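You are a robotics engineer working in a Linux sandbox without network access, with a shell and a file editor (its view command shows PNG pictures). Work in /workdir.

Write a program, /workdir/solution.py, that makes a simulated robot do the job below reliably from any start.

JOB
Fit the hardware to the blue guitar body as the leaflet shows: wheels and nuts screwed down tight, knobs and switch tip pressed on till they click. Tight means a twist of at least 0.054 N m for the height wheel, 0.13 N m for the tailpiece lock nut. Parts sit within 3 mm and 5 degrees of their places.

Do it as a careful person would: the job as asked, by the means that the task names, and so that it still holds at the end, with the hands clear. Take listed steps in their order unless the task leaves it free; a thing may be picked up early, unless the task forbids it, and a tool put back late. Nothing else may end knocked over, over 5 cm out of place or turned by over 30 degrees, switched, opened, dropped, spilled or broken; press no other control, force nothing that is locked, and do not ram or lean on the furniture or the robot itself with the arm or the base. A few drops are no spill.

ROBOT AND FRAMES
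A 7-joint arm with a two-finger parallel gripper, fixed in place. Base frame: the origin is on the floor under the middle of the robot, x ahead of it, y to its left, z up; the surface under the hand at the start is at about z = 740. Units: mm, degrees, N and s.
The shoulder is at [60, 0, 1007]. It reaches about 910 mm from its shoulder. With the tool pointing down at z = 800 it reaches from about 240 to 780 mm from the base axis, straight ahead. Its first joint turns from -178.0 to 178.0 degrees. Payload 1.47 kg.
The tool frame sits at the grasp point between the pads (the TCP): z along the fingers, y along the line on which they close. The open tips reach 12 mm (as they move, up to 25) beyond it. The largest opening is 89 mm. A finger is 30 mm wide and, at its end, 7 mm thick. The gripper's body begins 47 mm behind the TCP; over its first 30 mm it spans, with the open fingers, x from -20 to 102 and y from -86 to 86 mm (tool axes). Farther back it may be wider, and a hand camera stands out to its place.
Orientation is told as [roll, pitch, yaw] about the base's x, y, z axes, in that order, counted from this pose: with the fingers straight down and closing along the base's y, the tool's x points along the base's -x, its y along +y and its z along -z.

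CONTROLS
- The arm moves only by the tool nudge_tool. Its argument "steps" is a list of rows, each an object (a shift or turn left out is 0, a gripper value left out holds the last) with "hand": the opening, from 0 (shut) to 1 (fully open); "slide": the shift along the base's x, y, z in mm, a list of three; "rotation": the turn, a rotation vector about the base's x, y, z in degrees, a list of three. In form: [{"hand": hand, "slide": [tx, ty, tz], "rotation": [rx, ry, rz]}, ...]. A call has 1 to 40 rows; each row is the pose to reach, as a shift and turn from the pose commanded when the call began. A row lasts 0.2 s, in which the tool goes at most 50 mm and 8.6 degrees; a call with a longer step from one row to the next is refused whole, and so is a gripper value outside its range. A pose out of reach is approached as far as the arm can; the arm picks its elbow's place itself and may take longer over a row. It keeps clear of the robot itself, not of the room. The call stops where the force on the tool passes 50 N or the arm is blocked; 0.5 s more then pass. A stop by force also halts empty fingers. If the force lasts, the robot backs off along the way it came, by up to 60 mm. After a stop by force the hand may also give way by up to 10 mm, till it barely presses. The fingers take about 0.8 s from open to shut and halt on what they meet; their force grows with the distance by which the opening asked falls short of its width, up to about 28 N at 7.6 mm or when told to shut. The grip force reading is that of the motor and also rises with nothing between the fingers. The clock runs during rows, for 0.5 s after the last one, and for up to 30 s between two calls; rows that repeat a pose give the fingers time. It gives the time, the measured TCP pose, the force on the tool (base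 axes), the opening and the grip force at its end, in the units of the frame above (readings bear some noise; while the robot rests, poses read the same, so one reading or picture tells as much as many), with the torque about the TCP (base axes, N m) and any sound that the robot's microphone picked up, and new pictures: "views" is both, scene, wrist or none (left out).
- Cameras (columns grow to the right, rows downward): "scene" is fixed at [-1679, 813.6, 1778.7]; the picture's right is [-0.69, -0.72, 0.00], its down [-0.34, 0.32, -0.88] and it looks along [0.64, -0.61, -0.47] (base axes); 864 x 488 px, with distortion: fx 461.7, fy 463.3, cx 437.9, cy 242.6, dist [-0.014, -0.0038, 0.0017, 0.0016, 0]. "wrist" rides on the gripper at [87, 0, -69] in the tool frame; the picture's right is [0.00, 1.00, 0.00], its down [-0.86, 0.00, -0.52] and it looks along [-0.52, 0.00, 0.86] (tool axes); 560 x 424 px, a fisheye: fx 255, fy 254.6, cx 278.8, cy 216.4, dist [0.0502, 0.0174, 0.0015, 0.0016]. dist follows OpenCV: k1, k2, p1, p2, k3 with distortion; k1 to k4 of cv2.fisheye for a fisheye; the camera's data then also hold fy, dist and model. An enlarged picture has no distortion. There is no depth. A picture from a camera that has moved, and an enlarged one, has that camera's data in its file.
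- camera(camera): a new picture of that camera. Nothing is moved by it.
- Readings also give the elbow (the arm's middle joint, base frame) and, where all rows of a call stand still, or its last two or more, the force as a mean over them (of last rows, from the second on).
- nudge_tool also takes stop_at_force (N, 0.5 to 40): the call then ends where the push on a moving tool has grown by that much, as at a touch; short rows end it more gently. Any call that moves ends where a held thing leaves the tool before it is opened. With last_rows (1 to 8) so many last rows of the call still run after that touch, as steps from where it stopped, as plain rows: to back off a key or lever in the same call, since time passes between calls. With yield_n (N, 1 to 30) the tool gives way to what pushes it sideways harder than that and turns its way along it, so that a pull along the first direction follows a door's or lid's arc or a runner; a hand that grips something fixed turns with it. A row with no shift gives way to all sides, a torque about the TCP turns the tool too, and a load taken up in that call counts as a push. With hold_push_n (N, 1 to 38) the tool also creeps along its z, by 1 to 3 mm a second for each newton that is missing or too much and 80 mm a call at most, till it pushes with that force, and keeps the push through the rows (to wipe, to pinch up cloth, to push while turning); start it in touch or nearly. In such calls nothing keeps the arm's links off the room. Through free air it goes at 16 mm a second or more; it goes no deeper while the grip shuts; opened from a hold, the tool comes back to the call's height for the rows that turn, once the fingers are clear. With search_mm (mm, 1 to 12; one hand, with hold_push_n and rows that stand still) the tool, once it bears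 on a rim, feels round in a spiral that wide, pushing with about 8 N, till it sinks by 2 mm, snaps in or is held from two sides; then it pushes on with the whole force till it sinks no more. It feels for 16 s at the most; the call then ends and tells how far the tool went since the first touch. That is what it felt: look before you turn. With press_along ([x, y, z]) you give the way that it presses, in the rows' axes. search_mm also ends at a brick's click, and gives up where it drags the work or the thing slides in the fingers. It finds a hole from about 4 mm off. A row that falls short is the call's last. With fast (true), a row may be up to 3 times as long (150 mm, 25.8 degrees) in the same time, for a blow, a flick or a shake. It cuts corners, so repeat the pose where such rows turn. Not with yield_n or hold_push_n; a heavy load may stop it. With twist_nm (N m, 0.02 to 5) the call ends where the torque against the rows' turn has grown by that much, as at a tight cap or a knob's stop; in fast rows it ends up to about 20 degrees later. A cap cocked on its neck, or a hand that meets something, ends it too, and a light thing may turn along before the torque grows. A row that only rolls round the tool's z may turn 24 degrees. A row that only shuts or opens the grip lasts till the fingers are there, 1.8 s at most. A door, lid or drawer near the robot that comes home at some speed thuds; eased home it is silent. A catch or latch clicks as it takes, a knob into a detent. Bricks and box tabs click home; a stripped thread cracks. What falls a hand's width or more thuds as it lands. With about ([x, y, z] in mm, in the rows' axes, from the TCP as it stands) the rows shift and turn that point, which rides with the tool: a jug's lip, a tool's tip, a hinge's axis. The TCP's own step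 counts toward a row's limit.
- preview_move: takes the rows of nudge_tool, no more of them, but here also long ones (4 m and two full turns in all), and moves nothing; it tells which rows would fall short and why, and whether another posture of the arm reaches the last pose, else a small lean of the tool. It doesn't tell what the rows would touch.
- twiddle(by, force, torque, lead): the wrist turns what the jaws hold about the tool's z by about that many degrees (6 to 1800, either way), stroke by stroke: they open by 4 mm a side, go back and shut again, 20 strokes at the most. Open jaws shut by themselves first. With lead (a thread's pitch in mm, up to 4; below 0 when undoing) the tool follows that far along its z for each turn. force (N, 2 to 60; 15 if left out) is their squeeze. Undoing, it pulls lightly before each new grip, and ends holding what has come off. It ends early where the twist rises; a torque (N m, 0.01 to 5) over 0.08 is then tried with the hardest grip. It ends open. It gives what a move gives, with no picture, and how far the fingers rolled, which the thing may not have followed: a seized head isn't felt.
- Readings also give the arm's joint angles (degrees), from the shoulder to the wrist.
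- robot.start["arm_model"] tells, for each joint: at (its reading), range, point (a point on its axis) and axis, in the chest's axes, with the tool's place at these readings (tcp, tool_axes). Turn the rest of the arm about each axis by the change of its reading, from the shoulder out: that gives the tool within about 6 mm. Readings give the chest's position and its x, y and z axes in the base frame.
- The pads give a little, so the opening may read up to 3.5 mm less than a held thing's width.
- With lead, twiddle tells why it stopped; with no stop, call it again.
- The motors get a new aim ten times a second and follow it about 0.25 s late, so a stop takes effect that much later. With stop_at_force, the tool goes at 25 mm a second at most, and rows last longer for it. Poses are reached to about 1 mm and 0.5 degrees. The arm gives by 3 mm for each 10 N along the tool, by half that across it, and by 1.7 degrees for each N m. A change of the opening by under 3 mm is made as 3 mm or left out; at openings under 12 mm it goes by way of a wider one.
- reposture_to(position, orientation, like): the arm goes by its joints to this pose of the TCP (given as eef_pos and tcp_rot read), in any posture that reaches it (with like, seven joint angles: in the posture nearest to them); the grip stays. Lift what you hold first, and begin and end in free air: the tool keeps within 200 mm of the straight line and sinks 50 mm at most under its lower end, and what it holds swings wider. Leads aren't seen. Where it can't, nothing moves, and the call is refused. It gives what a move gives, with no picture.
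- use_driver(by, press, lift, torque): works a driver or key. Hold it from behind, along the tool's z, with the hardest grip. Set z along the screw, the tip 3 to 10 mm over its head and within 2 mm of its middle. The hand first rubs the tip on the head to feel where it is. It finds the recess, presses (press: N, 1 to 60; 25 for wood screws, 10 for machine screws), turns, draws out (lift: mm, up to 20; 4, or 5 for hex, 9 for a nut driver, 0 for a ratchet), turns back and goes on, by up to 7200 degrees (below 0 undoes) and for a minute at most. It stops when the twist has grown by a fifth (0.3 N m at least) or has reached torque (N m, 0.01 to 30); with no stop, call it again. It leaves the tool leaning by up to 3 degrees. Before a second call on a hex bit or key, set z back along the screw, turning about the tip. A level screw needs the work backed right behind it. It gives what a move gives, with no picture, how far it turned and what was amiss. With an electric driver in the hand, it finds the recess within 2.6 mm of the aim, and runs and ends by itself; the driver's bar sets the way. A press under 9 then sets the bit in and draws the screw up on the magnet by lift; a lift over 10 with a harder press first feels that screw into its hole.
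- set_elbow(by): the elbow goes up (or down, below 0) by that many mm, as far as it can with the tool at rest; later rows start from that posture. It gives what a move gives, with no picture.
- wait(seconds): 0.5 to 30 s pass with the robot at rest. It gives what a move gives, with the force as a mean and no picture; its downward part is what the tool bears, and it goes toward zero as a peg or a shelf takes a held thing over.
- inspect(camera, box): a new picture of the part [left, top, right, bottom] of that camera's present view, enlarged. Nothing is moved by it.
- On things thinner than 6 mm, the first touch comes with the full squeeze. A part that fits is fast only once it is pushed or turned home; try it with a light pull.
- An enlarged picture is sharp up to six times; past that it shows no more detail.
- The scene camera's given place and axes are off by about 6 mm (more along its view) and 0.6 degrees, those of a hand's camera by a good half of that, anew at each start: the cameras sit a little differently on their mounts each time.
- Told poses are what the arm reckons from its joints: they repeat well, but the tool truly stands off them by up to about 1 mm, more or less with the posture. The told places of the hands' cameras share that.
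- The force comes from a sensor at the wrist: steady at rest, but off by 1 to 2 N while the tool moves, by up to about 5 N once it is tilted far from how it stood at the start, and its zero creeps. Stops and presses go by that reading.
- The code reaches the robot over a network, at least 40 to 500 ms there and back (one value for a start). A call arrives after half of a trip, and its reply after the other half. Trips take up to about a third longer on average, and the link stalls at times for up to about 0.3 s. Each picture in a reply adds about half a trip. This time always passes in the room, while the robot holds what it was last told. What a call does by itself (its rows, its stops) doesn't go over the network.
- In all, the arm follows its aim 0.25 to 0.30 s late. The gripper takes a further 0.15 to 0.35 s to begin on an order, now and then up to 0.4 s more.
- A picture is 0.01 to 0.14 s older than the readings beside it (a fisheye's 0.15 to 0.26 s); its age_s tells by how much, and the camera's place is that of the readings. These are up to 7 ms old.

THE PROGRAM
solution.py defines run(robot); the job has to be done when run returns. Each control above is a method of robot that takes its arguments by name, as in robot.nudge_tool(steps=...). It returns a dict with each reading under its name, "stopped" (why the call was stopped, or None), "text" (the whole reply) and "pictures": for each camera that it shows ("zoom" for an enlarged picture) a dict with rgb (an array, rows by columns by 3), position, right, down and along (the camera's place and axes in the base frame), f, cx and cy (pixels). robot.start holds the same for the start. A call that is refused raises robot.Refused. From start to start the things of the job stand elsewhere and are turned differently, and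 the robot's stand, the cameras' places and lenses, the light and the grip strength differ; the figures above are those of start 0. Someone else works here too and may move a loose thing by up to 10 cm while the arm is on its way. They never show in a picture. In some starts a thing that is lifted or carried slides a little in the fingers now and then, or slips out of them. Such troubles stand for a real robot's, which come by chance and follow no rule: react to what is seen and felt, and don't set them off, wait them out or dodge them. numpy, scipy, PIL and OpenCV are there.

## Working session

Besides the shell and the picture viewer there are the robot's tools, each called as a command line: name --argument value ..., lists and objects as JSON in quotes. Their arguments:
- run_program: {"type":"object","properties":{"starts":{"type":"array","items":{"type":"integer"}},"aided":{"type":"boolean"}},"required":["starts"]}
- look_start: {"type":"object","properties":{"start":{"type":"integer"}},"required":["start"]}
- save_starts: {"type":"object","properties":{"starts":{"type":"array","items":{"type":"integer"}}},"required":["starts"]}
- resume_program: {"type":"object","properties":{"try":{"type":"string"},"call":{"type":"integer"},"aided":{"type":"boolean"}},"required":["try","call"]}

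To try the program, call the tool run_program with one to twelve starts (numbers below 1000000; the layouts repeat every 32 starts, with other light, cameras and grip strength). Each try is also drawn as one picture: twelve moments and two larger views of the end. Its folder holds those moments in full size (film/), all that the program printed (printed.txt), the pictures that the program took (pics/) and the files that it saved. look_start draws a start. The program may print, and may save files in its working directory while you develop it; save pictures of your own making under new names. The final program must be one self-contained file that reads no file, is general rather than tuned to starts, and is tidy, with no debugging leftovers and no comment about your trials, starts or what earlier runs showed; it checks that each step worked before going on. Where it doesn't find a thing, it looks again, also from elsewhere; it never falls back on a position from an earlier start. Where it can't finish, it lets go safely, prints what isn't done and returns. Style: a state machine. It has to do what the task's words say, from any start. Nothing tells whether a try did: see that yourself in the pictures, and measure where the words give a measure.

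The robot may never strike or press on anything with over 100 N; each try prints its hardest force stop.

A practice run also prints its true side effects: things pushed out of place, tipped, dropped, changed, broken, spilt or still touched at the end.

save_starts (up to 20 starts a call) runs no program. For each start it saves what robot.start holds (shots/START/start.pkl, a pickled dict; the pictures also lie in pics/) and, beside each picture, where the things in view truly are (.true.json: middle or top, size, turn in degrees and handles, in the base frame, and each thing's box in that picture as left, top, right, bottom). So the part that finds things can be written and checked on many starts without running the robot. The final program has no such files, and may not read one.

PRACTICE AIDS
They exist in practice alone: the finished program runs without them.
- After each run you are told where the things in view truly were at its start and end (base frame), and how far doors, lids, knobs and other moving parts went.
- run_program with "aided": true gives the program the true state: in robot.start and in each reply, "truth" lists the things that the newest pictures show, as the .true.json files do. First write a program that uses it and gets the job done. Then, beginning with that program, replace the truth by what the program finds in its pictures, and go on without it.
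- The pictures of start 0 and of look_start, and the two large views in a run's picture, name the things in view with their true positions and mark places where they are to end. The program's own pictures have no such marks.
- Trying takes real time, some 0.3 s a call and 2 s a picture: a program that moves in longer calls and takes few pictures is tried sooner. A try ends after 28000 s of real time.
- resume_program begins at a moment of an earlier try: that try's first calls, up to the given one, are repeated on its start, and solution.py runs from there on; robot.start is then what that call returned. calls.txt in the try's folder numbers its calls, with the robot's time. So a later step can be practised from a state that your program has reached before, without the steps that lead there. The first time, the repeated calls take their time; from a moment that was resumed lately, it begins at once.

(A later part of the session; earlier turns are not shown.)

```bash
cd /workdir; cat src/i_find.py src/j_scout.py src/h_body.py
```

```text
# ---------------------------------------------------------------- telling the parts

GRID = 2.0
SMALL = 20.0


def unexplained(world, view, middle, half, on_body):
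    """The places round a point of the board's frame where a view shows edges or colours that nothing known accounts for."""
    relief, surfaces = world.relief(), world.ground()
    u, v = (np.arange(m - half, m + half, GRID) for m in middle)
    local = level(np.dstack(np.meshgrid(u, v)).reshape(-1, 2))
    points = world.board @ local
    ground = surfaces.at(points)
    points[:, 2] = ground + 3
    uv = view.project(points)
    limit = np.maximum(ground if on_body else 0, world.board.p[2]) + 1
    free = view.shows(uv) & (relief.at(points, 2) < limit)
    along, back = world.leaflet.local(points)[:, :2].T
    free &= (np.abs(along) > LEAFLET_HALF + 10) | (back < -6)
    free[free] = ~behind(relief)(points[free], view)
    free = cv2.erode(free.reshape(len(v), len(u)).astype(np.uint8), np.ones((5, 5), np.uint8), borderValue=1)
    strength = sample(EdgeMap(view, 2, 0, [(BOARD_EDGES, world.board)]).maps.max(0).astype(np.float32), uv / 2)
    free *= ((local[:, 1] > BENCH_FRONT + 1) & (np.abs(local[:, 0]) < BENCH_HALF)).reshape(free.shape)
    flat = (free.ravel() > 0) & (surfaces.at(points, 8) == surfaces.at(points, -8))
    odd = off_colour(sample(cv2.blur(view.rgb, (3, 3)), uv), np.where(flat, ground, 0))
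    return points[without_lines(free * ((strength > 20) | odd).reshape(free.shape)).ravel() > 0]


def off_colour(colours, surfaces):
    """Which colours differ from the usual one of their surface (a number above zero), other than by shade."""
    colours, odd = np.sqrt(colours + 12.0), np.zeros(len(colours), bool)
    for on in (surfaces == surface for surface in np.unique(surfaces[surfaces > 0])):
        usual = np.median(colours[on], 0)
        shade = np.clip(colours[on] @ usual / (usual @ usual), 0.3, 1.2)
        odd[on] = np.linalg.norm(colours[on] - shade[:, None] * usual, axis=1) > 2.2
    return odd


def without_lines(marks):
    """A mask without its thin lines. Small outlines are filled first, so that a faint part stays."""
    filled = cv2.morphologyEx(marks, cv2.MORPH_CLOSE, cv2.getStructuringElement(cv2.MORPH_ELLIPSE, (9, 9)), borderValue=0)
    marks, filled = (cv2.morphologyEx(mask, cv2.MORPH_OPEN, np.ones((3, 3), np.uint8), borderValue=0) for mask in (marks, filled))
    _, labels, boxes, _ = cv2.connectedComponentsWithStats(filled)
    return np.where(boxes[labels, 2:4].max(-1) * GRID < 2 * SMALL, filled, marks)


def likeliest_cluster(points):
    """Of the groups of points that hang together, the middle and radius of the one most like a part; or None."""
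    if len(points) == 0:
        return None
    cells = np.rint((points[:, :2] - points[:, :2].min(0)) / GRID).astype(int)
    image = np.zeros(cells.max(0) + 1, np.uint8)
    image[tuple(cells.T)] = 1
    count, labels = cv2.connectedComponents(cv2.dilate(image, np.ones((3, 3), np.uint8)))
    best = (0, None)
    for label in range(1, count):
        group = points[labels[tuple(cells.T)] == label]
        middle, radius = cv2.minEnclosingCircle(group[:, :2].astype(np.float32))
        rank = min(len(group), 2 * radius ** 2) * (1 if radius < 62 else 0.001)
        if radius >= 62:
            middle, radius = group[plan_distance(group[:, :2], middle).argmax(), :2], 50
        if len(group) > 10 and rank > best[0]:
            best = (rank, (np.array([*middle, np.median(group[:, 2])]), radius))
    return best[1]


def resting_axes(kind, slopes):
    """The ways a part may lie; one that is not round lies on a face, level or on one of the slopes (rotations)."""
    if kind.round:
        return [turn(heading(a), tilt) for tilt in np.arange(9) * 22.5
                for a in np.linspace(0, 360, 1 + int(23 * math.sin(math.radians(tilt))), endpoint=False)]
    sweeps = ((0, 180), (90, 180)) if kind in REVERSIBLE else ((0, 180), (90, 360), (180, 180))
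    return [slope @ turn(Z, yaw) @ turn(Y, roll)
            for slope in slopes for roll, sweep in sweeps for yaw in np.arange(0, sweep, 200 / kind.half[1])]


def slopes_near(world, spot, radius):
    """Level, and the tilts of a thing that leans on an edge of the board or on what stands on the body."""
    local = world.board.local(spot)
    if local[2] > BOARD_HEIGHT:
        return [np.eye(3)] + [turn(heading(a), 16) for a in range(0, 360, 60)]
    downhill = [world.board.R[:, k] * np.sign(local[k]) for k in (0, 1) if abs(abs(local[k]) - BOARD_HALF[k]) < radius]
    return [np.eye(3)] + [turn(np.cross(Z, way), tilt) for way in downhill for tilt in (12, 24, 36)]


def has_tint(kind, pose, views):
    colours = []
    for view in views:
        points, centre = projected_edges(kind.edges, pose, view)[0], pose @ kind.middle
        uv = view.project(centre + 0.85 * (points - centre))
        colours.append(sample(view.rgb, uv[view.shows(uv)]).astype(float))
    red, _, blue = np.vstack([*colours, np.zeros((1, 3))]).T
    return kind.tint[0] < np.percentile((red - blue) / (red + blue + 20), 70) <= kind.tint[1]


def match(kind, pose, views, hidden):
    """The share of a part's edges that views show, and the length of edge that this rests on."""
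    share, count = agreement(kind.edges, pose, views, hidden, 0.25 + kind.radius / 200)
    return share, count * kind.pitch / len(views)


def settle(world, kind, pose, views, hidden):
    """A part at a pose that fits the views: the right way up if either will do, and level if it nearly is."""
    outward = unit((pose.p - world.board.p) * [1, 1, 0])
    if kind in REVERSIBLE and pose.axis @ (Z + 0.4 * outward) < 0:
        pose = pose.turned(turn(pose.R[:, 1], 180), pose @ kind.middle)
    centre = pose @ kind.middle
    rise = world.ground().at(centre) + TIP_LYING_HEIGHT - centre[2]
    if kind is SWITCH_TIP and abs(angle(pose.axis, Z) - TIP_LYING_TILT) < 9 and abs(rise) < 1.5:
        pose = pose.turned(turn(np.cross(Z, pose.axis), TIP_LYING_TILT - angle(pose.axis, Z)), centre).shifted(Z * rise)
    if angle(pose.axis, Z) < 6:
        pose = pose.turned(swing(pose.axis, Z), pose @ kind.middle)
        pose = fit_pose(kind.edges, pose, views, (0.7, 0.5, 0.5), (2, 2, 2, 0.01, 0.01, 2), hidden)
    return Part(kind, pose, fresh=True)


def refine(kind, pose, views, hidden):
    reaches = [min(reach, max(kind.radius / 6, 2)) for reach in (4, 4, 3, 3, 2, 2, 1.2, 1.2, 0.7, 0.5, 0.5)]
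    return fit_pose(kind.edges, pose, views, reaches, (4, 4, 4, 15, 15, 15), hidden)


def recognise(world, views, spot, reach, shapes):
    """The part, of one of the shapes, that views show within reach of a spot; or None."""
    ground, hidden = world.ground(), behind(world.relief(pins=False))
    levels = np.r_[ground.at(ball(spot, 14)), world.relief().at(spot)]
    spot = np.array([*spot[:2], (levels.min() + levels.max()) / 2])
    across, up = np.linspace(-reach, reach, 41), np.linspace(-1, 1, 15) * (np.ptp(levels) / 2 + 1.5)
    offsets = np.stack(np.meshgrid(across, across, up), -1).reshape(-1, 3)
    maps, lookups = [], []
    for view in views:
        cells = np.rint((view.project(spot + offsets) - view.project(spot)) / 4).astype(int)
        maps.append(EdgeMap(view, 4, np.abs(cells).max(), [(BOARD_EDGES, world.board)]))
        lookups.append((cells + maps[-1].span) @ [1, 2 * maps[-1].span + 1])
    best = (0, None, None)
    for kinds in shapes:
        kind, guesses, tried = kinds[0], [], []
        for R in resting_axes(kind, slopes_near(world, spot, kind.radius)):
            pose = Pose(spot - R @ kind.middle - Z * ((kind.hull - kind.middle) @ R[2]).min(), R)
            scores = sum(m.scores(kind.edges, pose).ravel()[lookup] for m, lookup in zip(maps, lookups))
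            guesses.append((scores.max(), pose.shifted(offsets[scores.argmax()])))
        for _, pose in sorted(guesses, key=lambda guess: -guess[0])[:60]:
            if sum(angle(pose.axis, axis) < 50 for axis in tried) > 3:
                continue
            tried.append(pose.axis)
            pose = refine(kind, pose, views, hidden)
            share, length = match(kind, pose, views, hidden)
            merit = (share - 0.3) * length * (0.7 if kind is BRIDGE and pose.axis[2] < -0.5 else 1)
            taken = any(part.kind.distance(part.pose.local(pose @ kind.middle)) < 0 for part in world.parts)
            if merit > best[0] and share > 0.45 and not taken and ground.clearance(pose @ kind.hull, -3) > -3.5:
                named = [k for k in kinds if has_tint(k, pose, views)]
                best = (merit, named[0], pose) if named else best
    merit, kind, pose = best
    return settle(world, kind, pose, views, hidden) if kind and merit > 1.2 * kind.radius else None


def follow(edges, pose, view, search, slack, hidden, axes=np.eye(3)):
    """Fits a shape to one view, first looking for it up to search mm aside. Gives its pose and the share of edges met."""
    scale = view.scale(pose.p)
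    shift = EdgeMap(view, 3, math.ceil(search * scale / 3)).best_shift(edges, pose, hidden)
    guess = pose.shifted(view.on_level(view.project(pose.p) + shift, pose.p[2]) - pose.p)
    fits = [fit_pose(edges, start, [view], (1.5, 1.2, 0.8, 0.5, 0.5), slack, hidden, axes) for start in (pose, guess)]
    shares = [agreement(edges, fit, [view], hidden, 0.35)[0] for fit in fits]
    better = int(shares[1] > 1.15 * shares[0])
    return fits[better], shares[better]


ZONE_HALF = 125.0
NEAR_ZONES = [(180, -105), (390, -105), (390, 105), (180, 105), (-190, 105), (-400, 105), (-400, -105), (-190, -105)]
FAR_ZONES = [(0, -105), (0, 105), (580, -105), (580, 105), (-590, 105), (-590, -105)]


class Scout:
    """Finds out where everything is."""

    def __init__(self, robot, arm, eyes):
        self.robot, self.arm, self.eyes = robot, arm, eyes
        self.world = None

    def look(self, eye, points, relief=None):
        """A view of some points from eye, or None if the camera cannot get there."""
        relief = relief or self.world.relief()
        tool = self.eyes.stance(relief, eye, points, self.arm.opening)
        if tool is None:
            return None
        try:
            travel(self.arm, relief, tool)
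        except Trouble:
            self.arm.untangle()
            return None
        return self.eyes.shoot(points)

    def find_body(self):
        arm, eyes = self.arm, self.eyes
        picture = self.robot.start["pictures"]["wrist"]
        for azimuth in (0, 50, -50, 100, -100, None):
            camera = arm.tool @ eyes.seat
            body, match = rough_body(picture["rgb"], lambda points: eyes.fisheye(camera.local(points)))
            if match > 0.4:
                break
            if azimuth is None:
                raise Trouble("the guitar body is not in sight")
            arm.move(Pose([*arm.tool.p[:2], ROUGH_BENCH + 350], arm.tool.R))
            arm.move(Pose(heading(azimuth) * 400 + Z * (ROUGH_BENCH + 350), hand_axes(azimuth)))
            picture = self.robot.camera(camera="wrist")["pictures"]["wrist"]
        arm.move(Pose([*arm.tool.p[:2], max(arm.tool.p[2], ROUGH_BENCH + 330)], arm.tool.R), opening=FULL_OPENING)
        self.world = World(body)
        view = self.look(body @ (0, 30, 360), patch(body, (-230, 250), (-170, 170)))
        if view is None:
            raise Trouble("the guitar body is out of reach")
        body, match = rough_body(view.rgb, view.project)
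        body = fit_pose(OUTLINE_EDGES, body, [view], (10, 10, 6, 6, 3, 3), (20, 20, 1, 0.05, 0.05, 5), behind())
        self.world = World(body)
        self.world.leaflet = self.find_leaflet()

    def true_camera(self):
        """Feels the height of the body, then fits the camera's mount to views of the body from all round."""
        arm, eyes, world = self.arm, self.eyes, self.world
        relief, spot = world.relief(), world.body @ (-35, -55, 0)
        above = Pose(spot + Z * (tip_reach(20) + 12), hand_axes(arm.azimuth(spot)))
        travel(arm, relief, above, opening=20)
        fingers = eyes.shoot(arm.tool @ ball(Z * 12, 24))
        if not arm.feel(-Z * 24, 2.0, 0.6):
            raise Trouble("the body's top was not felt")
        body = Pose([*world.body.p[:2], arm.tool.p[2] - tip_reach(arm.opening)], world.body.R)
        arm.move(above)
        views, tools = [], []
        stations = [((-50, 25), (-125, 65), (-45, 95)), ((100, -40), (45, 165), (-140, 50))]
        for (at, *ranges), way in zip(stations, (1, -1)):
            for roll, height in ((-150, 110), (-90, 70), (-30, 110), (30, 70), (90, 110), (150, 70))[::way]:
                spot = body @ (*at, height)
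                travel(arm, relief, Pose(spot, hand_axes(arm.azimuth(spot) - roll)), opening=FULL_OPENING)
                tools.append(arm.tool)
                views.append(eyes.shoot(patch(body, *ranges, 10)))
        seats = [tool.inverse() @ view.told for tool, view in zip(tools, views)]
        eyes.seat = Pose(np.mean([seat.p for seat in seats], 0), Rotation.from_matrix([seat.R for seat in seats]).mean().as_matrix())
        arm.bias = np.mean([tool.p - (view.told @ eyes.seat.inverse()).p for tool, view in zip(tools, views)], 0)
        arm.aim = arm.aim.shifted(-arm.bias)
        body, eyes.mount = calibrate(body, views)
        match = agreement(EXACT_EDGES, body, views, behind())[0]
        if match < 0.45:
            raise Trouble("the body's fittings are not where its outline puts them")
        fingers.camera, fingers.tool = fingers.told @ eyes.mount, fingers.told @ eyes.seat.inverse()
        seen = fit_pose(finger_edges(fingers.opening), fingers.tool, [fingers], (1.5, 1, 0.5, 0.5), (1, 1, 0.01, 0.01, 0.01, 0.01))
        eyes.grip_offset = fingers.tool.local(seen.p) * Y
        self.world = World(body)
        self.world.leaflet = world.leaflet
        self.world.leaflet = self.find_leaflet()

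    def find_leaflet(self):
        world = self.world
        for u in (90, 0, 180):
            view = self.look(world.body @ (u, 80, 360), patch(world.board, (u - 290, u + 290), (170, 280), -BOARD_HEIGHT))
            leaflet = view and leaflet_edge(world, view)
            if leaflet:
                return leaflet
        return world.board @ Pose((90, BOARD_HALF[1] + 25, -BOARD_HEIGHT))

    def follow_body(self):
        """Looks at the body again, as it may have been moved."""
        world = self.world
        view = self.look(world.body @ (0, 20, 330), patch(world.body, (-300, 300), (-220, 220)))
        if view is None:
            raise Trouble("the guitar body is out of reach")
        rough, share = rough_body(view.rgb, view.project)
        moved = share > 0.4 and plan_distance(rough @ (200, 0, 0), world.body @ (200, 0, 0)) + plan_distance(rough.p, world.body.p) > 20
        body = Pose([*rough.p[:2], world.body.p[2]], rough.R) if moved else world.body
        slack = (20, 20, 0.01, 0.01, 0.01, 5)
        world.move_body(fit_pose(OUTLINE_EDGES, body, [view], (12, 12, 8, 6, 4, 3, 2), slack, behind()))
        views = [self.look(world.body @ (u, v, 220), patch(world.body, (u - 70, u + 70), (v - 70, v + 70))) for u, v in ((-60, 25), (105, -45))]
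        hidden = behind(world.relief(pins=False))
        world.move_body(fit_pose(EXACT_EDGES, world.body, [v for v in views if v], (3, 3, 2, 2, 1, 1, 0.6), slack, hidden))

    def views_round(self, centre, radius, without=()):
        """Close views of a place from three sides, steeper where something is in the way."""
        relief, views = self.world.relief(), []
        others, first = self.world.relief(without, pins=False), yaw_and_lean(self.arm.tool.R)[0]
        rim = np.array([centre + heading(a) * 8 for a in range(0, 360, 45)])
        rim[:, 2] = max(centre[2], others.at(centre))
        for side in (0, 120, 240):
            for aside, up in ((75, 185), (50, 195), (25, 200), (0, 215), (-40, 240)):
                eye = centre + heading(first + side) * aside + Z * up
                view = (aside <= 0 or others.hides(rim, eye).mean() < 0.4) and self.look(eye, ball(centre, radius), relief)
                if view:
                    views.append(view)
                    break
        return views

    def examine(self, spot, size):
        """The part at a spot where something of about a size (radius) lies, or None."""
        small = size < SMALL
        views = self.views_round(spot + Z * (3 if small else 7), 32 if small else 75)
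        shapes = [kinds for kinds in SHAPES if (kinds[0].radius < SMALL or not small)]
        part = recognise(self.world, views, spot, 12 if small else 32, shapes) if len(views) > 1 else None
        if part and not small and part.kind.radius < SMALL:
            return self.examine(part.centre - Z * 3, part.kind.radius)
        return part

    def look_at_stands(self, kind):
        """Looks whether parts of a kind are on their stands."""
        for part in self.world.parts_on_stands():
            if part.kind is kind and self.world.missing([kind]):
                self.world.add(part)
                self.locate(part)

    def locate(self, part):
        """Looks closely at a part that is thought to lie at its pose. Gives it as it is seen, or None."""
        world, kind = self.world, part.kind
        views = self.views_round(part.centre, kind.radius + 20, [part])
        world.parts.remove(part)
        if len(views) < 2:
            return None
        hidden = behind(world.relief(pins=False))
        pose = refine(kind, part.pose, views, hidden)
        if match(kind, pose, views, hidden)[0] > 0.6 and angle(pose.axis, Z) < 5 and has_tint(kind, pose, views):
            found = settle(world, kind, pose, views, hidden)
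        else:
            found = recognise(world, views, part.centre, 20, [[kind]])
        if found:
            world.add(found)
        return found

    def search(self, zones, on_body, kinds):
        """Looks over zones (middles in the board's frame) and examines what shows. Tells whether all of the kinds are found."""
        world, marks, views = self.world, [np.zeros((0, 3))], []
        for u, v in zones:
            points = patch(world.board, (u - ZONE_HALF, u + ZONE_HALF), (max(v - ZONE_HALF, BENCH_FRONT - 20), v + ZONE_HALF))
            for nearer in (1, 0.8, 0.6):
                view = self.look(world.board @ (u * nearer, v * nearer, 300), points)
                if view:
                    views.append(((u, v), view))
                    break
        hidden = behind(world.relief())
        world.board = fit_pose(BOARD_EDGES, world.board, [view for _, view in views], (3, 2, 1), (1, 1, 0.01, 0.001, 0.001, 0.1), hidden)
        marks = np.vstack(marks + [unexplained(world, view, middle, ZONE_HALF, on_body) for middle, view in views])
        world.clutter = marks
        views.clear()
        for _ in range(30):
            cluster = likeliest_cluster(marks)
            if cluster is None or not world.missing(kinds):
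                break
            spot, size = cluster
            radii = [kind.radius for kind in world.missing(kinds)]
            part = self.examine(spot, max(size, min(radii)))
            if not part and 12 < size and max(size, min(radii)) < SMALL < max(radii):
                part = self.examine(spot, SMALL)
            if part:
                world.add(part)
                outline = cv2.convexHull((part.pose @ part.kind.hull)[:, :2].astype(np.float32))
                marks = marks[[cv2.pointPolygonTest(outline, (x, y), True) < -0.6 * part.kind.height - 4 for x, y, _ in marks]]
                world.clutter = marks
            else:
                marks = marks[plan_distance(marks, spot) > size + 1]
        return not world.missing(kinds)


# ---------------------------------------------------------------- finding the body and truing the camera

ROUGH_BENCH = 740.0


def rough_body(rgb, project):
    """The body's pose to a few millimetres from its blue, and how well it matched (1 at best)."""
    step, low, z = 5.0, np.array([-500.0, -1000.0]), ROUGH_BENCH + BOARD_HEIGHT + BODY_HEIGHT
    cells = np.dstack(np.meshgrid(np.arange(320), np.arange(400)))
    colour = sample(rgb.astype(np.float32), project(np.dstack([cells * step + low, np.full(cells.shape[:2], z)])))
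    blue = (colour[..., 2] - colour[..., 0]) / (colour[..., 2] + colour[..., 0] + 20) > 0.15
    unknown = (colour.max(-1) < 45) | (colour.min(-1) > 190)
    evidence = np.where(blue, 1, np.where(unknown, 0, -1)).astype(np.float32)
    best = (-1.0, None)
    for yaw in range(0, 360, 3):
        inside = np.zeros((105, 105), np.uint8)
        outline = level(BODY_OUTLINE) @ turn(Z, yaw).T
        cv2.fillPoly(inside, [np.rint((outline[:, :2] / step + 52) * 16).astype(np.int32)], 1, shift=4)
        template = 2.0 * inside - cv2.dilate(inside, np.ones((9, 9), np.uint8))
        _, score, _, at = cv2.minMaxLoc(cv2.matchTemplate(evidence, template.astype(np.float32), cv2.TM_CCORR))
        if score / np.abs(template).sum() > best[0]:
            best = (score / np.abs(template).sum(), Pose([*(np.add(at, 52) * step + low), z], turn(Z, yaw)))
    return best[1], best[0]


def calibrate(body, views):
    """Fits the body's pose, at the height it has, and the camera's error on its mount together."""
    edges, mount = EXACT_EDGES, Pose()
    maps = [EdgeMap(view, 2, round(6 * view.scale(body.p))) for view in views]
    stiffness = 8 / np.r_[20, 20, 0.001, np.radians([0.05, 0.05, 5]), [4] * 3, np.radians([0.5] * 3)] ** 2
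    for reach in (14, 14, 7, 7, 4, 4, 2, 2, 1, 1, 0.6, 0.6, 0.6):
        off = np.r_[np.zeros(3), np.cross(body.axis, Z), -mount.p, -np.radians(turn_vector(mount.R))]
        H, g = np.diag(stiffness), stiffness * off
        for view, edge_map in zip(views, maps):
            shift = edge_map.best_shift(edges, body) if reach > 2 else np.zeros(2)
            points, normal, gap, found, weight, scale = match_edges(edges, body, view, min(reach, 2), behind(), shift)
            J = np.hstack(edge_equations(points, normal, view, body.p))
            w = trust(gap, found, weight, min(reach, 2), scale) / (1 + (np.linalg.norm(shift) / scale / reach * 2) ** 2) ** 2
            H += J.T @ (J * w[:, None])
            g += J.T @ (w * (gap + normal @ shift))
        step = np.linalg.solve(H, g)
        body = Pose(body.p + step[:3], spin(step[3:6]) @ body.R)
        mount = mount @ Pose(step[6:9], spin(step[9:]))
        for view in views:
            view.camera = view.told @ mount
    return body, mount


def patch(frame, u, v, z=0.0):
    """A grid of points over ranges of a frame's x and y."""
    return frame @ level(np.dstack(np.meshgrid(np.linspace(*u, 5), np.linspace(*v, 5))).reshape(-1, 2), z)


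def leaflet_edge(world, view):
    """The middle of the leaflet's front edge on the bench, from where its white paper begins; or None."""
    u, v = np.arange(-400, 560, 2.0), np.arange(178, 330, 1.0)
    grid = world.board @ np.dstack([*np.meshgrid(u, v), np.full((len(v), len(u)), -BOARD_HEIGHT)])
    colour = sample(view.rgb, view.project(grid)).astype(float)
    bench = np.median(colour[:20][colour[:20].max(-1) > 0], 0)
    paper = (colour.min(-1) > 1.3 * bench.min()) & (np.ptp(colour / bench.mean(), axis=-1) < 0.25 * colour.mean(-1) / bench.mean())
    paper = cv2.morphologyEx(paper.astype(np.uint8), cv2.MORPH_OPEN, np.ones((3, 21), np.uint8))
    columns = np.flatnonzero(paper.any(0))
    front = np.column_stack([u[columns], v[paper.argmax(0)[columns]]])
    best = np.zeros(len(front), bool)
    for a, b in zip(front[::4], front[50::4]):
        on_line = np.abs(np.cross(level(front - a), unit(level([b - a])))[:, 2]) < 2.5
        best = on_line if on_line.sum() > best.sum() and abs(bearing(b - a)) < 20 else best
    if best.sum() < 100:
        return None
    slope, offset = np.polyfit(*front[best].T, 1)
    middle = (front[best, 0].min() + front[best, 0].max()) / 2
    return world.board @ Pose((middle, slope * middle + offset, -BOARD_HEIGHT), turn(Z, bearing((1, slope))))
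```

```bash
cd /workdir; cat t_plan.py; echo ------; cat devrun.py; echo ------; cat p_full.py; echo ------; cat x_odd.py; echo -----; cat devs.py; cat ed.py; cat lg2
```

```text
from devs import *
import sys
from multiprocessing import Pool
def world_of(n):
    L=LAY[str(n)]; w=World(Pose([*L['board'][:2],797],turn(Z,L['board'][2]))@Pose((-1,0,0)))
    lf=[t for t in L['things'] if 'leaflet' in t[0]]
    w.leaflet=Pose([*lf[0][1][:2],740],turn(Z,lf[0][2]))@Pose([0,-96.5,0]) if lf else w.board@Pose((90,230,-13))
    g=w.ground()
    for name,c,y,tl in L['things']:
        if name not in KINDS: continue
        k=KINDS[name]; c=np.array(c,float); loc=w.board.local(c); R=turn(Z,y)
        if tl>80: R=R@turn(Y,tl)
        elif tl>3:
            j=int(abs(abs(loc[1])-175)<abs(abs(loc[0])-450)); R=turn(np.cross(Z,w.board.R[:,j]*np.sign(loc[j])),tl)@R
        p=Pose(c-R@k.middle,R)
        if k not in (WHEEL,SPACER,PICKUP_RING,SWITCH_RING) and (tl<3 or tl>80): p=p.shifted(Z*(g.at(c)-(p@k.hull)[:,2].min()))
        elif tl<3: p=Pose([*p.p[:2],761],R)
        w.parts.append(Part(k,p))
    return w
def fall(w,k,p):
    t=angle(p.axis,Z); tip=math.degrees(math.atan2(k.half[0],k.height/2)); goal=0 if t<tip else 90 if t<180-tip else 180
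    q=p.turned(turn(np.cross(Z,p.axis)+1e-9*X,goal-t),p@k.middle); return q.shifted(Z*(753-(q@k.hull)[:,2].min()))
def one(n,w=None):
    cv2.setNumThreads(1)
    r=FakeRobot(n); arm=Arm(r); eyes=Eyes(r,arm); w=w or world_of(n); out=[]
    for st in STEPS:
        c=[p for p in w.parts if p.kind is st.kind and not p.fitted]
        if not c: continue
        p=c[0]; line=''; t=time.time(); line0=f'{n} {st.kind.name} T{angle(p.pose.axis,Z):.0f} r{plan_distance(p.centre,arm.shoulder):.0f}'
        for i in range(4):
            P=Planner(arm,eyes,w,p,st,[]); g=P.direct_grasp(p)
            if g:
                if st.kind is SWITCH_TIP or line: line+=f' DIRECT lean{angle(g.tool.axis,-Z):.0f} off{np.round(g.held@(Z*p.kind.waist)-Z*tip_reach(g.width),1)[::2]}'
                break
            sh=P.topple()
            if sh: line+=f" TOPPLE{w.board.R.T@sh[1]}"; break
            g=P.staging_grasp()
            if not g:
                sh=P.shove(); line+=' FAIL' if not sh else f' SHOVE{w.board.R.T@sh[1]} lean{angle(sh[0].axis,-Z):.0f}'; break
            s=P.staging_pose(g); q=s@g.held
            line+=f' | pick{angle(g.tool.axis,-Z):.0f} cz{g.tool.R[2,1]:.1f} w{g.width:.0f}/{g.opening:.0f} off{np.round(g.held@(Z*p.kind.waist)-Z*tip_reach(g.width),1)[::2]} put{angle(s.axis,-Z):.0f} T{angle(q.axis,Z):.0f} drop{(q@p.kind.hull)[:,2].min()-753:.1f}'
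            p.pose=fall(w,p.kind,q)
        else: line+=' LOOP'
        if line: out.append(line0+line+f' {time.time()-t:.0f}s')
        p.pose=w.body@Pose((*st.at,st.home)); p.fitted=True
    return out
if __name__=='__main__':
    with Pool(2) as Q:
        for r in Q.map(one,[int(a) for a in sys.argv[1:]] or range(16)): print('\n'.join(r))
------
import pickle, resource, time, os
np.set_printoptions(precision=2,suppress=True,linewidth=200)
SHOTS=[]; TRUTH={}; TAG=['']
class Spy:
    """dev wrapper: records pictures and truth"""
    def __init__(s,robot): s.r=robot; s.start=robot.start; s.Refused=robot.Refused; s.n=0; s.last=robot.start; s.see(robot.start)
    def see(s,r):
        s.truth=r.get('truth') or getattr(s,'truth',[])
        for l in (r.get('text') or '').splitlines():
            if l.startswith('heard') or (l.startswith('stopped') and 'force on the tool changed' not in l and 'rose to' not in l): note('!!',s.n,l[:200])
        for t in r.get('truth') or []: TRUTH[(t['name'],tuple(t['centre']))]=t
        if 'eef_pos' in r: s.last=r
        for k,p in (r.get('pictures') or {}).items():
            if k!='scene': SHOTS.append(dict(p,rgb=None,tag=TAG[0],cam=k,call=s.n,eef=s.last['eef_pos'],rpy=s.last['tcp_rot'],width=s.last['gripper_width']))
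        return r
    def __getattr__(s,name):
        def call(**kw):
            s.n+=1; r=s.see(getattr(s.r,name)(**kw))
            if 'eef_pos' in r and name not in('inspect','camera'):
                st=kw.get('steps'); a=dict(kw,steps=(len(st),st[0].get('hand'),np.round(st[-1]['slide'],1).tolist(),np.round(st[-1]['rotation'],1).tolist())) if st else kw
                _print(s.n,r['time'],TAG[0],name,*a.values(),'->',r['eef_pos'],r['tcp_rot'],'F',r['contact_force'],'w',r['gripper_width'],'j',r['joint angles'][2::2],(r['stopped'] or '')[:60],file=TRACE)
            return r
        return call
def save(**kw): pickle.dump(dict(shots=SHOTS,truth=list(TRUTH.values()),**kw),open('data.pkl','wb'))
KINDS={'amber speed knob':AMBER_KNOB,'black speed knob':BLACK_KNOB,'black humbucker':BLACK_HUMBUCKER,'gold humbucker':GOLD_HUMBUCKER,'saddle bridge':BRIDGE,'tailpiece':TAILPIECE,'tailpiece lock nut':NUT,'switch tip':SWITCH_TIP,'height wheel':WHEEL,'tailpiece spacer':SPACER,'pickup ring':PICKUP_RING,'switch ring':SWITCH_RING}
OVER=[]; CKPT={}; LOG=open('log.txt','w',buffering=1); TRACE=open('trace.txt','w',buffering=1)
_print=print
def print(*a): _print(*a); _print('***',*a,file=LOG)
def note(*a,end='\n'):
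    f=lambda v: f'{v:.2f}' if isinstance(v,(float,np.floating)) else str(v)
    _print(' ',' '.join(f(v) for v in a),end=end,file=LOG)
def truth_of(F,kind,near):
    c=[t for t in F.robot.truth if KINDS.get(t['name']) is kind]
    return min(c,key=lambda t:np.linalg.norm(t['centre']-near),default=None)
def log(F,state):
    TAG[0]=state.name+' '+(F.step.kind.name if F.step else '')
    if state.name=='NEXT_STEP' or state.name=='SURVEY':
        w=F.world; P=lambda p:(p.p,p.R)
        CKPT[F.robot.n]=dict(state=state.name,body=P(w.body),board=P(w.board),leaflet=P(w.leaflet),clutter=w.clutter,parts=[(p.kind.name,P(p.pose),p.fitted) for p in w.parts],
            placed={STEPS.index(s):w.parts.index(p) for s,p in F.placed.items()},seat=P(F.eyes.seat),mount=P(F.eyes.mount),goff=F.eyes.grip_offset,bias=F.arm.bias,aim=P(F.arm.aim))
        pickle.dump(CKPT,open('ckpt.pkl','wb'))
    if state.name=='NEXT_STEP' and not F.placed:
        for p in F.world.parts[7:]: note('found',p.kind.name,F.world.board.local(p.centre).round(1),'T%.0f'%angle(p.pose.axis,Z))
    if state.name=='PLAN' and F.part.fresh:
        p=F.part; ts=[t for t in TRUTH.values() if KINDS.get(t['name']) is p.kind]; t=truth_of(F,p.kind,p.centre)
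        note('plan',F.world.board.local(p.centre).round(1),'T%.0f'%angle(p.pose.axis,Z),*(['true',(t['centre']-p.centre).round(1),t['tilt']] if t and np.linalg.norm(t['centre']-p.centre)<40 else []))
    if state.name not in('PLAN','NEXT_STEP','INSERT','LOCATE'): _print(f"[{F.robot.n} {F.robot.last['time']:.0f}s] {TAG[0]}"+(f" rss {resource.getrusage(0).ru_maxrss>>10} cpu {time.process_time():.0f}" if state.name in('SURVEY','INSPECT','TRUE_CAMERA') or state.name=='PICK' and len(F.placed) in (0,8) else ''),file=LOG); save(over=OVER,mount=(F.eyes.mount.p,F.eyes.mount.R),seat=(F.eyes.seat.p,F.eyes.seat.R))
def dev_yaw(F):
    if not F.robot.truth: return
    r=F.robot.camera(camera='wrist'); SHOTS.pop(); t=truth_of(F,F.part.kind,F.part.centre)
    note('yaw',t and (t['yaw'],t['foot_top_z'][0]),end='')
def dev_in_hand(F,view,expected,seen,share,axes):
    k=F.part.kind; f=fit_pose(k.edges,seen,[view],(1,1,.5,.5),(3,3,3,.3,5,.01 if k.round else 1),behind(),axes); c=expected@k.middle; t=truth_of(F,k,c)
    note('in hand',axes.T@(seen.p-expected.p),share,'free',axes.T@(f.p-expected.p),(axes.T@turn_vector(f.R@expected.R.T))[1],*(['true',(axes.T@(t['centre']-c)).round(1),t['tilt']] if t else []))
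    OVER.append((len(SHOTS)-1,k.name,seen.p,seen.R))
------
def run(robot):
    note(os.getcwd()); robot=Spy(robot); F=Fitter(robot)
    try: F.run()
    finally: save(over=OVER,mount=(F.eyes.mount.p,F.eyes.mount.R),seat=(F.eyes.seat.p,F.eyes.seat.R))
------
class Odd(Fitter):
    def next_step(s):
        s.todo=getattr(s,'todo',None) or list(STEPS)
        if getattr(s,'over',False): return State.DONE
        while True:
            s.step=s.todo.pop(0); s.shunned=[]; s.over=not s.todo; s.first=True
            c=[p for p in s.loose(s.step.kind) if not getattr(p,'done',False)]
            s.part=c[0] if c else None
            if s.step.kind in (SWITCH_RING,SWITCH_TIP) or s.part is None: return State.LOCATE
            if s.planner().direct_grasp(s.part): s.part.done=True; continue
            return State.LOCATE
    def loose(s,kind): return [p for p in super().loose(kind) if not getattr(p,'done',False)]
    def plan(s):
        r=super().plan()
        if r is State.PICK and s.direct and s.step.kind not in (SWITCH_RING,SWITCH_TIP):
            note('READY',s.step.kind.name,s.attempts[s.step]); s.part.done=True; return State.NEXT_STEP
        return r
    def hover(s):
        if s.step.kind is SWITCH_RING and s.first:
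            s.first=False; return State.RESTAGE
        return super().hover()
    def give_up(s):
        super().give_up(); note('GAVE UP',s.step.kind.name)
        if s.part: s.part.done=True
        return State.NEXT_STEP
def profile(F):
    arm,w=F.arm,F.world; body=w.body
    edge=body@(107,-156,0); out=-body.R[:,1]
    for name,yaw in (('y',bearing(out)+90),('x',bearing(out))):
        R=hand_axes(yaw)
        if abs(arm.roll_of(Pose(edge,R)))>150 and name=='y': R=hand_axes(yaw+180)
        for op in ((20,60) if name=='y' else (20,)):
            base=(op/2+7) if name=='y' else 16
            travel(arm,w.relief(),Pose(edge+out*(base+3)+Z*(tip_reach(op)+20),R),opening=op)
            for d in ((3,6,9,13,18,24,30,38) if op==20 else (3,9,18,30)):
                far=base+3+(.5*d if name=='y' else .15*d)
                arm.move(Pose([*(edge+out*far)[:2],arm.aim.p[2]],R))
                if arm.feel(Pose(edge+out*far+Z*(tip_reach(op)-d),R).p-arm.aim.p,2.5,1.5): note('hit on the way down',d,arm.tool.p-edge); break
                hit=arm.feel(-out*(far-base+4),2.0,.4)
                note('PROFILE',name,op,arm.opening,'depth',edge[2]-arm.tool.p[2]+tip_reach(arm.opening),'out',(arm.tool.p-edge)@out-(arm.opening/2 if name=='y' else 0),hit,arm.force)
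                arm.move(arm.aim.shifted(out*3))
            arm.move(arm.aim.shifted(Z*70))
def run(robot):
    note(os.getcwd()); n=int(os.getcwd().split('start')[1]); robot=Spy(robot); F=Odd(robot)
    try:
        if n%32==12:
            F.find_body(); F.true_camera(); profile(F); F.run(State.SURVEY)
        else: F.run()
    finally: save(over=OVER,mount=(F.eyes.mount.p,F.eyes.mount.R),seat=(F.eyes.seat.p,F.eyes.seat.R))
-----
# dev: load all sources
from dev import *
import glob as _g, time, re
for _f in sorted(_g.glob('/workdir/src/[a-y]_*.py')): exec(compile(open(_f).read(),_f,'exec'))
exec(open('/workdir/devv.py').read().split('\n',2)[2])
exec([l for l in open('/workdir/devrun.py') if l.startswith('KINDS')][0])
np.set_printoptions(precision=2,suppress=True,linewidth=200)
LAY=json.load(open('/workdir/layouts.json'))
class FakeRobot:
    def __init__(s,n): s.start=pickle.load(open(f'/workdir/shots/{n}/start.pkl','rb'))
def tool_of(s): return Pose(s['eef'],Rotation.from_euler('xyz',s['rpy'],degrees=True).as_matrix()@FINGERS_DOWN)
SEAT=Pose([86.6,0,-68.6],np.array([[0,1,0],[-.8563,0,-.5165],[-.5165,0,.8563]]).T)
def V(s,mount=None): return View(s,SEAT,mount or Pose(),s['width'])
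exec(open('/workdir/devck.py').read())
def note(*a,end='\n'): print(*a,end=end)
def offline(run,placed):
    C=pickle.load(open(f'/workdir/runs/{run}/ckpt.pkl','rb')); c=[c for c in C.values() if c['state']=='NEXT_STEP' and len(c['placed'])==placed][-1]
    F=restore(Fitter(FakeRobot(int(run.split('start')[1])%32)),c); F.step=STEPS[placed]; F.part=F.loose(F.step.kind)[0]
    return F
def replay(run,which=0):
    """Fitter at checkpoint number `which`, and a function call numbers -> views"""
    C=pickle.load(open(f'/workdir/runs/{run}/ckpt.pkl','rb')); F=restore(Fitter(FakeRobot(int(run.split('start')[1])%32)),list(C.values())[which]); d=data(run)
    F.world.board=Pose(*list(C.values())[-1]['board'])
    if not F.world.parts: F.world.parts=[Part(kind,F.world.board@Pose((*at,STAND_HEIGHT))) for at,kind,_ in STANDS if kind]
    return F,lambda lo,hi=None:[View(s,F.eyes.seat,F.eyes.mount,s['width']) for s in d['shots'] if lo<=s['call']<=(hi or lo) and s['cam']=='zoom']
def sub(f,a,b,n=1):
    f=f if '/' in f or f.endswith('.py') else __import__('glob').glob(f'/workdir/src/{f}_*.py')[0]
    s=open(f).read(); assert s.count(a)>=1,(f,a); assert n==0 or s.count(a)==n,(f,a,s.count(a)); open(f,'w').write(s.replace(a,b))
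#!/bin/bash
# condensed log without repeated 'found' lines / switch ring
grep -v -e "^  found" -e PROFILE runs/$1/log.txt | cut -c1-170 | awk '/^\[/{printf "\n%s |", $0; next}{printf "%s |", $0}' | sed 's/the twist at the wrist rose to the torque asked for/TQ/g; s/; the commanded pose is now the measured one//g; s/ rss [0-9]* cpu [0-9]*//; s/before grasp/bg/; s/  */ /g' | cut -c1-${2:-600}
```

```bash
cd /workdir; ls runs | tr '\n' ' '; for r in $(ls runs | grep ^029_); do echo; echo "== $r"; grep -n -A60 "PICK switch ring" runs/$r/log.txt | grep -e gripped -e ground -e "switch ring" -e "plan" | head -14 | cut -c1-150; done 2>/dev/null | head -120
```

```text
002_start1 003_start12 004_start12 005_start3 006_start0 006_start1 006_start2 006_start4 006_start5 006_start6 006_start7 006_start8 007_start10 007_start11 007_start12 007_start13 007_start14 007_start15 007_start3 007_start9 008_start12 009_start12 010_start12 011_start12 012_start6 013_start15 013_start9 014_start12 015_start12 016_start12 017_start12 018_start12 019_start12 020_start12 021_start12 022_start12 023_start32 023_start33 023_start35 023_start37 023_start39 023_start42 023_start45 023_start46 024_start33 024_start35 024_start37 024_start38 024_start42 024_start45 024_start46 025_start12 026_start64 026_start65 026_start66 026_start67 026_start68 026_start69 026_start70 026_start71 026_start73 026_start74 026_start75 026_start79 027_start100 027_start103 027_start104 027_start105 027_start107 027_start109 027_start110 027_start111 027_start96 027_start97 027_start98 027_start99 028_start104 029_start128 029_start129 029_start131 029_start133 029_start134 029_start136 029_start137 029_start139 029_start140 029_start141 029_start142 029_start143 030_start160 030_start161 030_start162 030_start163 030_start165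 030_start166 030_start169 030_start170 030_start171 030_start173 030_start174 030_start175 
== 029_start128
63:[337 854s] PICK switch ring rss 219 cpu 222
65-  gripped 33.60 of 34.00 F [-0.4  0.3 -0.3] lean 0.00 moved [ 0.3 -0.1 -0.8]
66-[343 874s] HOVER switch ring
67-[343 874s] RESTAGE switch ring
69-  plan [384.6  69.9   0.3] T0 true [-1.1  1.6  0.4] 0
70:[354 897s] PICK switch ring rss 219 cpu 223
72-  gripped 0.00 of 34.00 F [ 0.  -0.7  1.8] lean 0.00 moved [ 0.3 -0.2  1.1]
73-*** Trouble in PICK: the jaws shut to 0.0 mm, not to the width of the switch ring
74-[359 910s] RECOVER switch ring
75-[367 923s] SEARCH switch ring
76-  plan [413.   51.7   0.7] T0 true [-1.2  1.6  0. ] 180
77:[375 937s] PICK switch ring rss 219 cpu 233
80-  gripped 0.00 of 34.00 F [-0.3  0.6  0.1] lean 0.00 moved [ 0.1 -0.3 -0.2]
81-*** Trouble in PICK: the jaws shut to 0.0 mm, not to the width of the switch ring

== 029_start129

== 029_start131

== 029_start133
93:[226 545s] PICK switch ring rss 194 cpu 118
95-  gripped 33.70 of 34.00 F [ 0.3 -0.4  0.5] lean 0.00 moved [0. 0. 0.]
96-[233 561s] HOVER switch ring
97-[233 561s] RESTAGE switch ring
99-  plan [349.5 -19.8   1. ] T0 true [ 1.  -0.5 -0.4] 0
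100:[245 584s] PICK switch ring rss 194 cpu 119
102-  gripped 0.00 of 34.00 F [ 0.3 -0.7  1.6] lean 0.00 moved [ 0.2 -0.1 -0.2]
103-*** Trouble in PICK: the jaws shut to 0.0 mm, not to the width of the switch ring
104-[250 596s] RECOVER switch ring
105-  plan [349.6 -19.7   1. ] T0 true [ 0.9 -0.5 -0.4] 0
106:[260 610s] PICK switch ring rss 194 cpu 120
108-  gripped 0.00 of 34.00 F [-0.2 -0.1  1.9] lean 0.00 moved [-0.1  0.2  0.5]
109-*** Trouble in PICK: the jaws shut to 0.0 mm, not to the width of the switch ring
110-[266 623s] RECOVER switch ring

== 029_start134
89:[372 910s] PICK switch ring rss 207 cpu 249
91-  gripped 33.50 of 34.00 F [-0.2 -0.6  2.2] lean 0.00 moved [0.2 0.  0. ]
92-[378 934s] HOVER switch ring
93-[378 934s] RESTAGE switch ring
95-  plan [355.3  60.3   1. ] T0 true [ 0.  -0.4 -0. ] 0
96:[390 956s] PICK switch ring rss 207 cpu 250
98-  gripped 0.00 of 34.00 F [-0.5 -0.5  0.7] lean 0.00 moved [-0.1  0.   0.1]
99-*** Trouble in PICK: the jaws shut to 0.0 mm, not to the width of the switch ring
100-[395 969s] RECOVER switch ring
101-  plan [355.3  60.5   0.7] T0 true [-0.1 -0.6  0.3] 0
102:[404 982s] PICK switch ring rss 207 cpu 251
104-  gripped 0.00 of 34.00 F [-0.9 -0.8  2.8] lean 0.00 moved [ 0.1 -0.2  0.2]
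105-*** Trouble in PICK: the jaws shut to 0.0 mm, not to the width of the switch ring
106-[409 994s] RECOVER switch ring

== 029_start136
55:[261 623s] PICK switch ring rss 215 cpu 173
57-  gripped 33.50 of 34.00 F [ 1.1  0.1 -0.6] lean 0.00 moved [-0.1  0.1  0.1]
58-[267 649s] HOVER switch ring
59-[267 649s] RESTAGE switch ring
61-  plan [350.2  -9.9   1.5] T0 true [-1.2  0.1 -1.6] 0
62:[278 670s] PICK switch ring rss 215 cpu 174
64-  gripped 0.00 of 34.00 F [ 1.3 -0.5  0.6] lean 0.00 moved [ 0.  -0.3  0.6]
65-*** Trouble in PICK: the jaws shut to 0.0 mm, not to the width of the switch ring
66-[283 683s] RECOVER switch ring
67-  plan [350.   -9.7   1.3] T0 true [-1.1 -0.2 -1.4] 0
68:[291 696s] PICK switch ring rss 215 cpu 175
70-  gripped 0.00 of 34.00 F [0.4 0.5 2.4] lean 0.00 moved [0.1 0.1 0.9]
71-*** Trouble in PICK: the jaws shut to 0.0 mm, not to the width of the switch ring
72-[297 710s] RECOVER switch ring

== 029_start137
80:[239 618s] PICK switch ring rss 192 cpu 150
82-  gripped 33.80 of 34.00 F [ 0.3 -0.2  0. ] lean 0.00 moved [0.  0.1 0. ]
83-[245 638s] HOVER switch ring
84-[245 638s] RESTAGE switch ring
86-  plan [379.9 115.1   1.4] T0 true [-0.3 -0.7 -0.7] 0
87:[256 660s] PICK switch ring rss 192 cpu 150
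89-  gripped 0.00 of 34.00 F [0.2 0.  0.1] lean 0.00 moved [-0.5 -0.3  0.4]
90-*** Trouble in PICK: the jaws shut to 0.0 mm, not to the width of the switch ring
91-[261 672s] RECOVER switch ring
92-  plan [380.4 115.2   1.3] T0 true [-0.4 -1.2 -0.6] 0
93:[269 685s] PICK switch ring rss 192 cpu 151
95-  gripped 0.00 of 34.00 F [0.2 0.2 0.1] lean 0.00 moved [0.1 0.  0.1]
96-*** Trouble in PICK: the jaws shut to 0.0 mm, not to the width of the switch ring
97-[274 697s] RECOVER switch ring

== 029_start139

== 029_start140
58:[260 623s] PICK switch ring rss 190 cpu 120
60-  gripped 31.60 of 34.00 F [ 0.4 -0.6  0.3] lean 0.00 moved [ 0.1 -0.1  0.3]
61-[266 640s] HOVER switch ring
62-[266 640s] RESTAGE switch ring
64-  plan [345.7  69.9   0.9] T0 true [-0.5  0.1 -0.3] 0
65:[277 663s] PICK switch ring rss 190 cpu 121
68-  gripped 0.00 of 34.00 F [0.8 0.1 1.4] lean 0.00 moved [0.1 0.1 0.4]
69-*** Trouble in PICK: the jaws shut to 0.0 mm, not to the width of the switch ring
70-[282 676s] RECOVER switch ring
71-  plan [345.9  70.    0.9] T0 true [-0.6  0.3 -0.4] 0
72:[290 689s] PICK switch ring rss 190 cpu 122
74-  gripped 0.00 of 34.00 F [ 0.  -0.4  1.1] lean 0.00 moved [0.  0.  0.5]
75-*** Trouble in PICK: the jaws shut to 0.0 mm, not to the width of the switch ring
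76-[295 703s] RECOVER switch ring

== 029_start141
97:[244 595s] PICK switch ring rss 190 cpu 158
99-  gripped 33.70 of 34.00 F [-0.3  0.1  0.3] lean 0.00 moved [-0.1  0.1  0.1]
100-[250 610s] HOVER switch ring
101-[250 610s] RESTAGE switch ring
103-  plan [ 375.6 -139.8    1.1] T0 true [-1.6 -0.6 -0.3] 0
104:[261 631s] PICK switch ring rss 190 cpu 159
106-  gripped 0.00 of 34.00 F [-1.2 -0.6  2. ] lean 0.00 moved [-0.2  0.1  0.8]
107-*** Trouble in PICK: the jaws shut to 0.0 mm, not to the width of the switch ring
108-[266 643s] RECOVER switch ring
109-  plan [ 375.5 -140.2    1.1] T0 true [-1.2 -0.7 -0.3] 0
110:[274 655s] PICK switch ring rss 190 cpu 160
112-  gripped 0.00 of 34.00 F [0.2 0.1 1.8] lean 0.00 moved [-0.3 -0.3  0.9]
113-*** Trouble in PICK: the jaws shut to 0.0 mm, not to the width of the switch ring
114-[279 669s] RECOVER switch ring

== 029_start142
```

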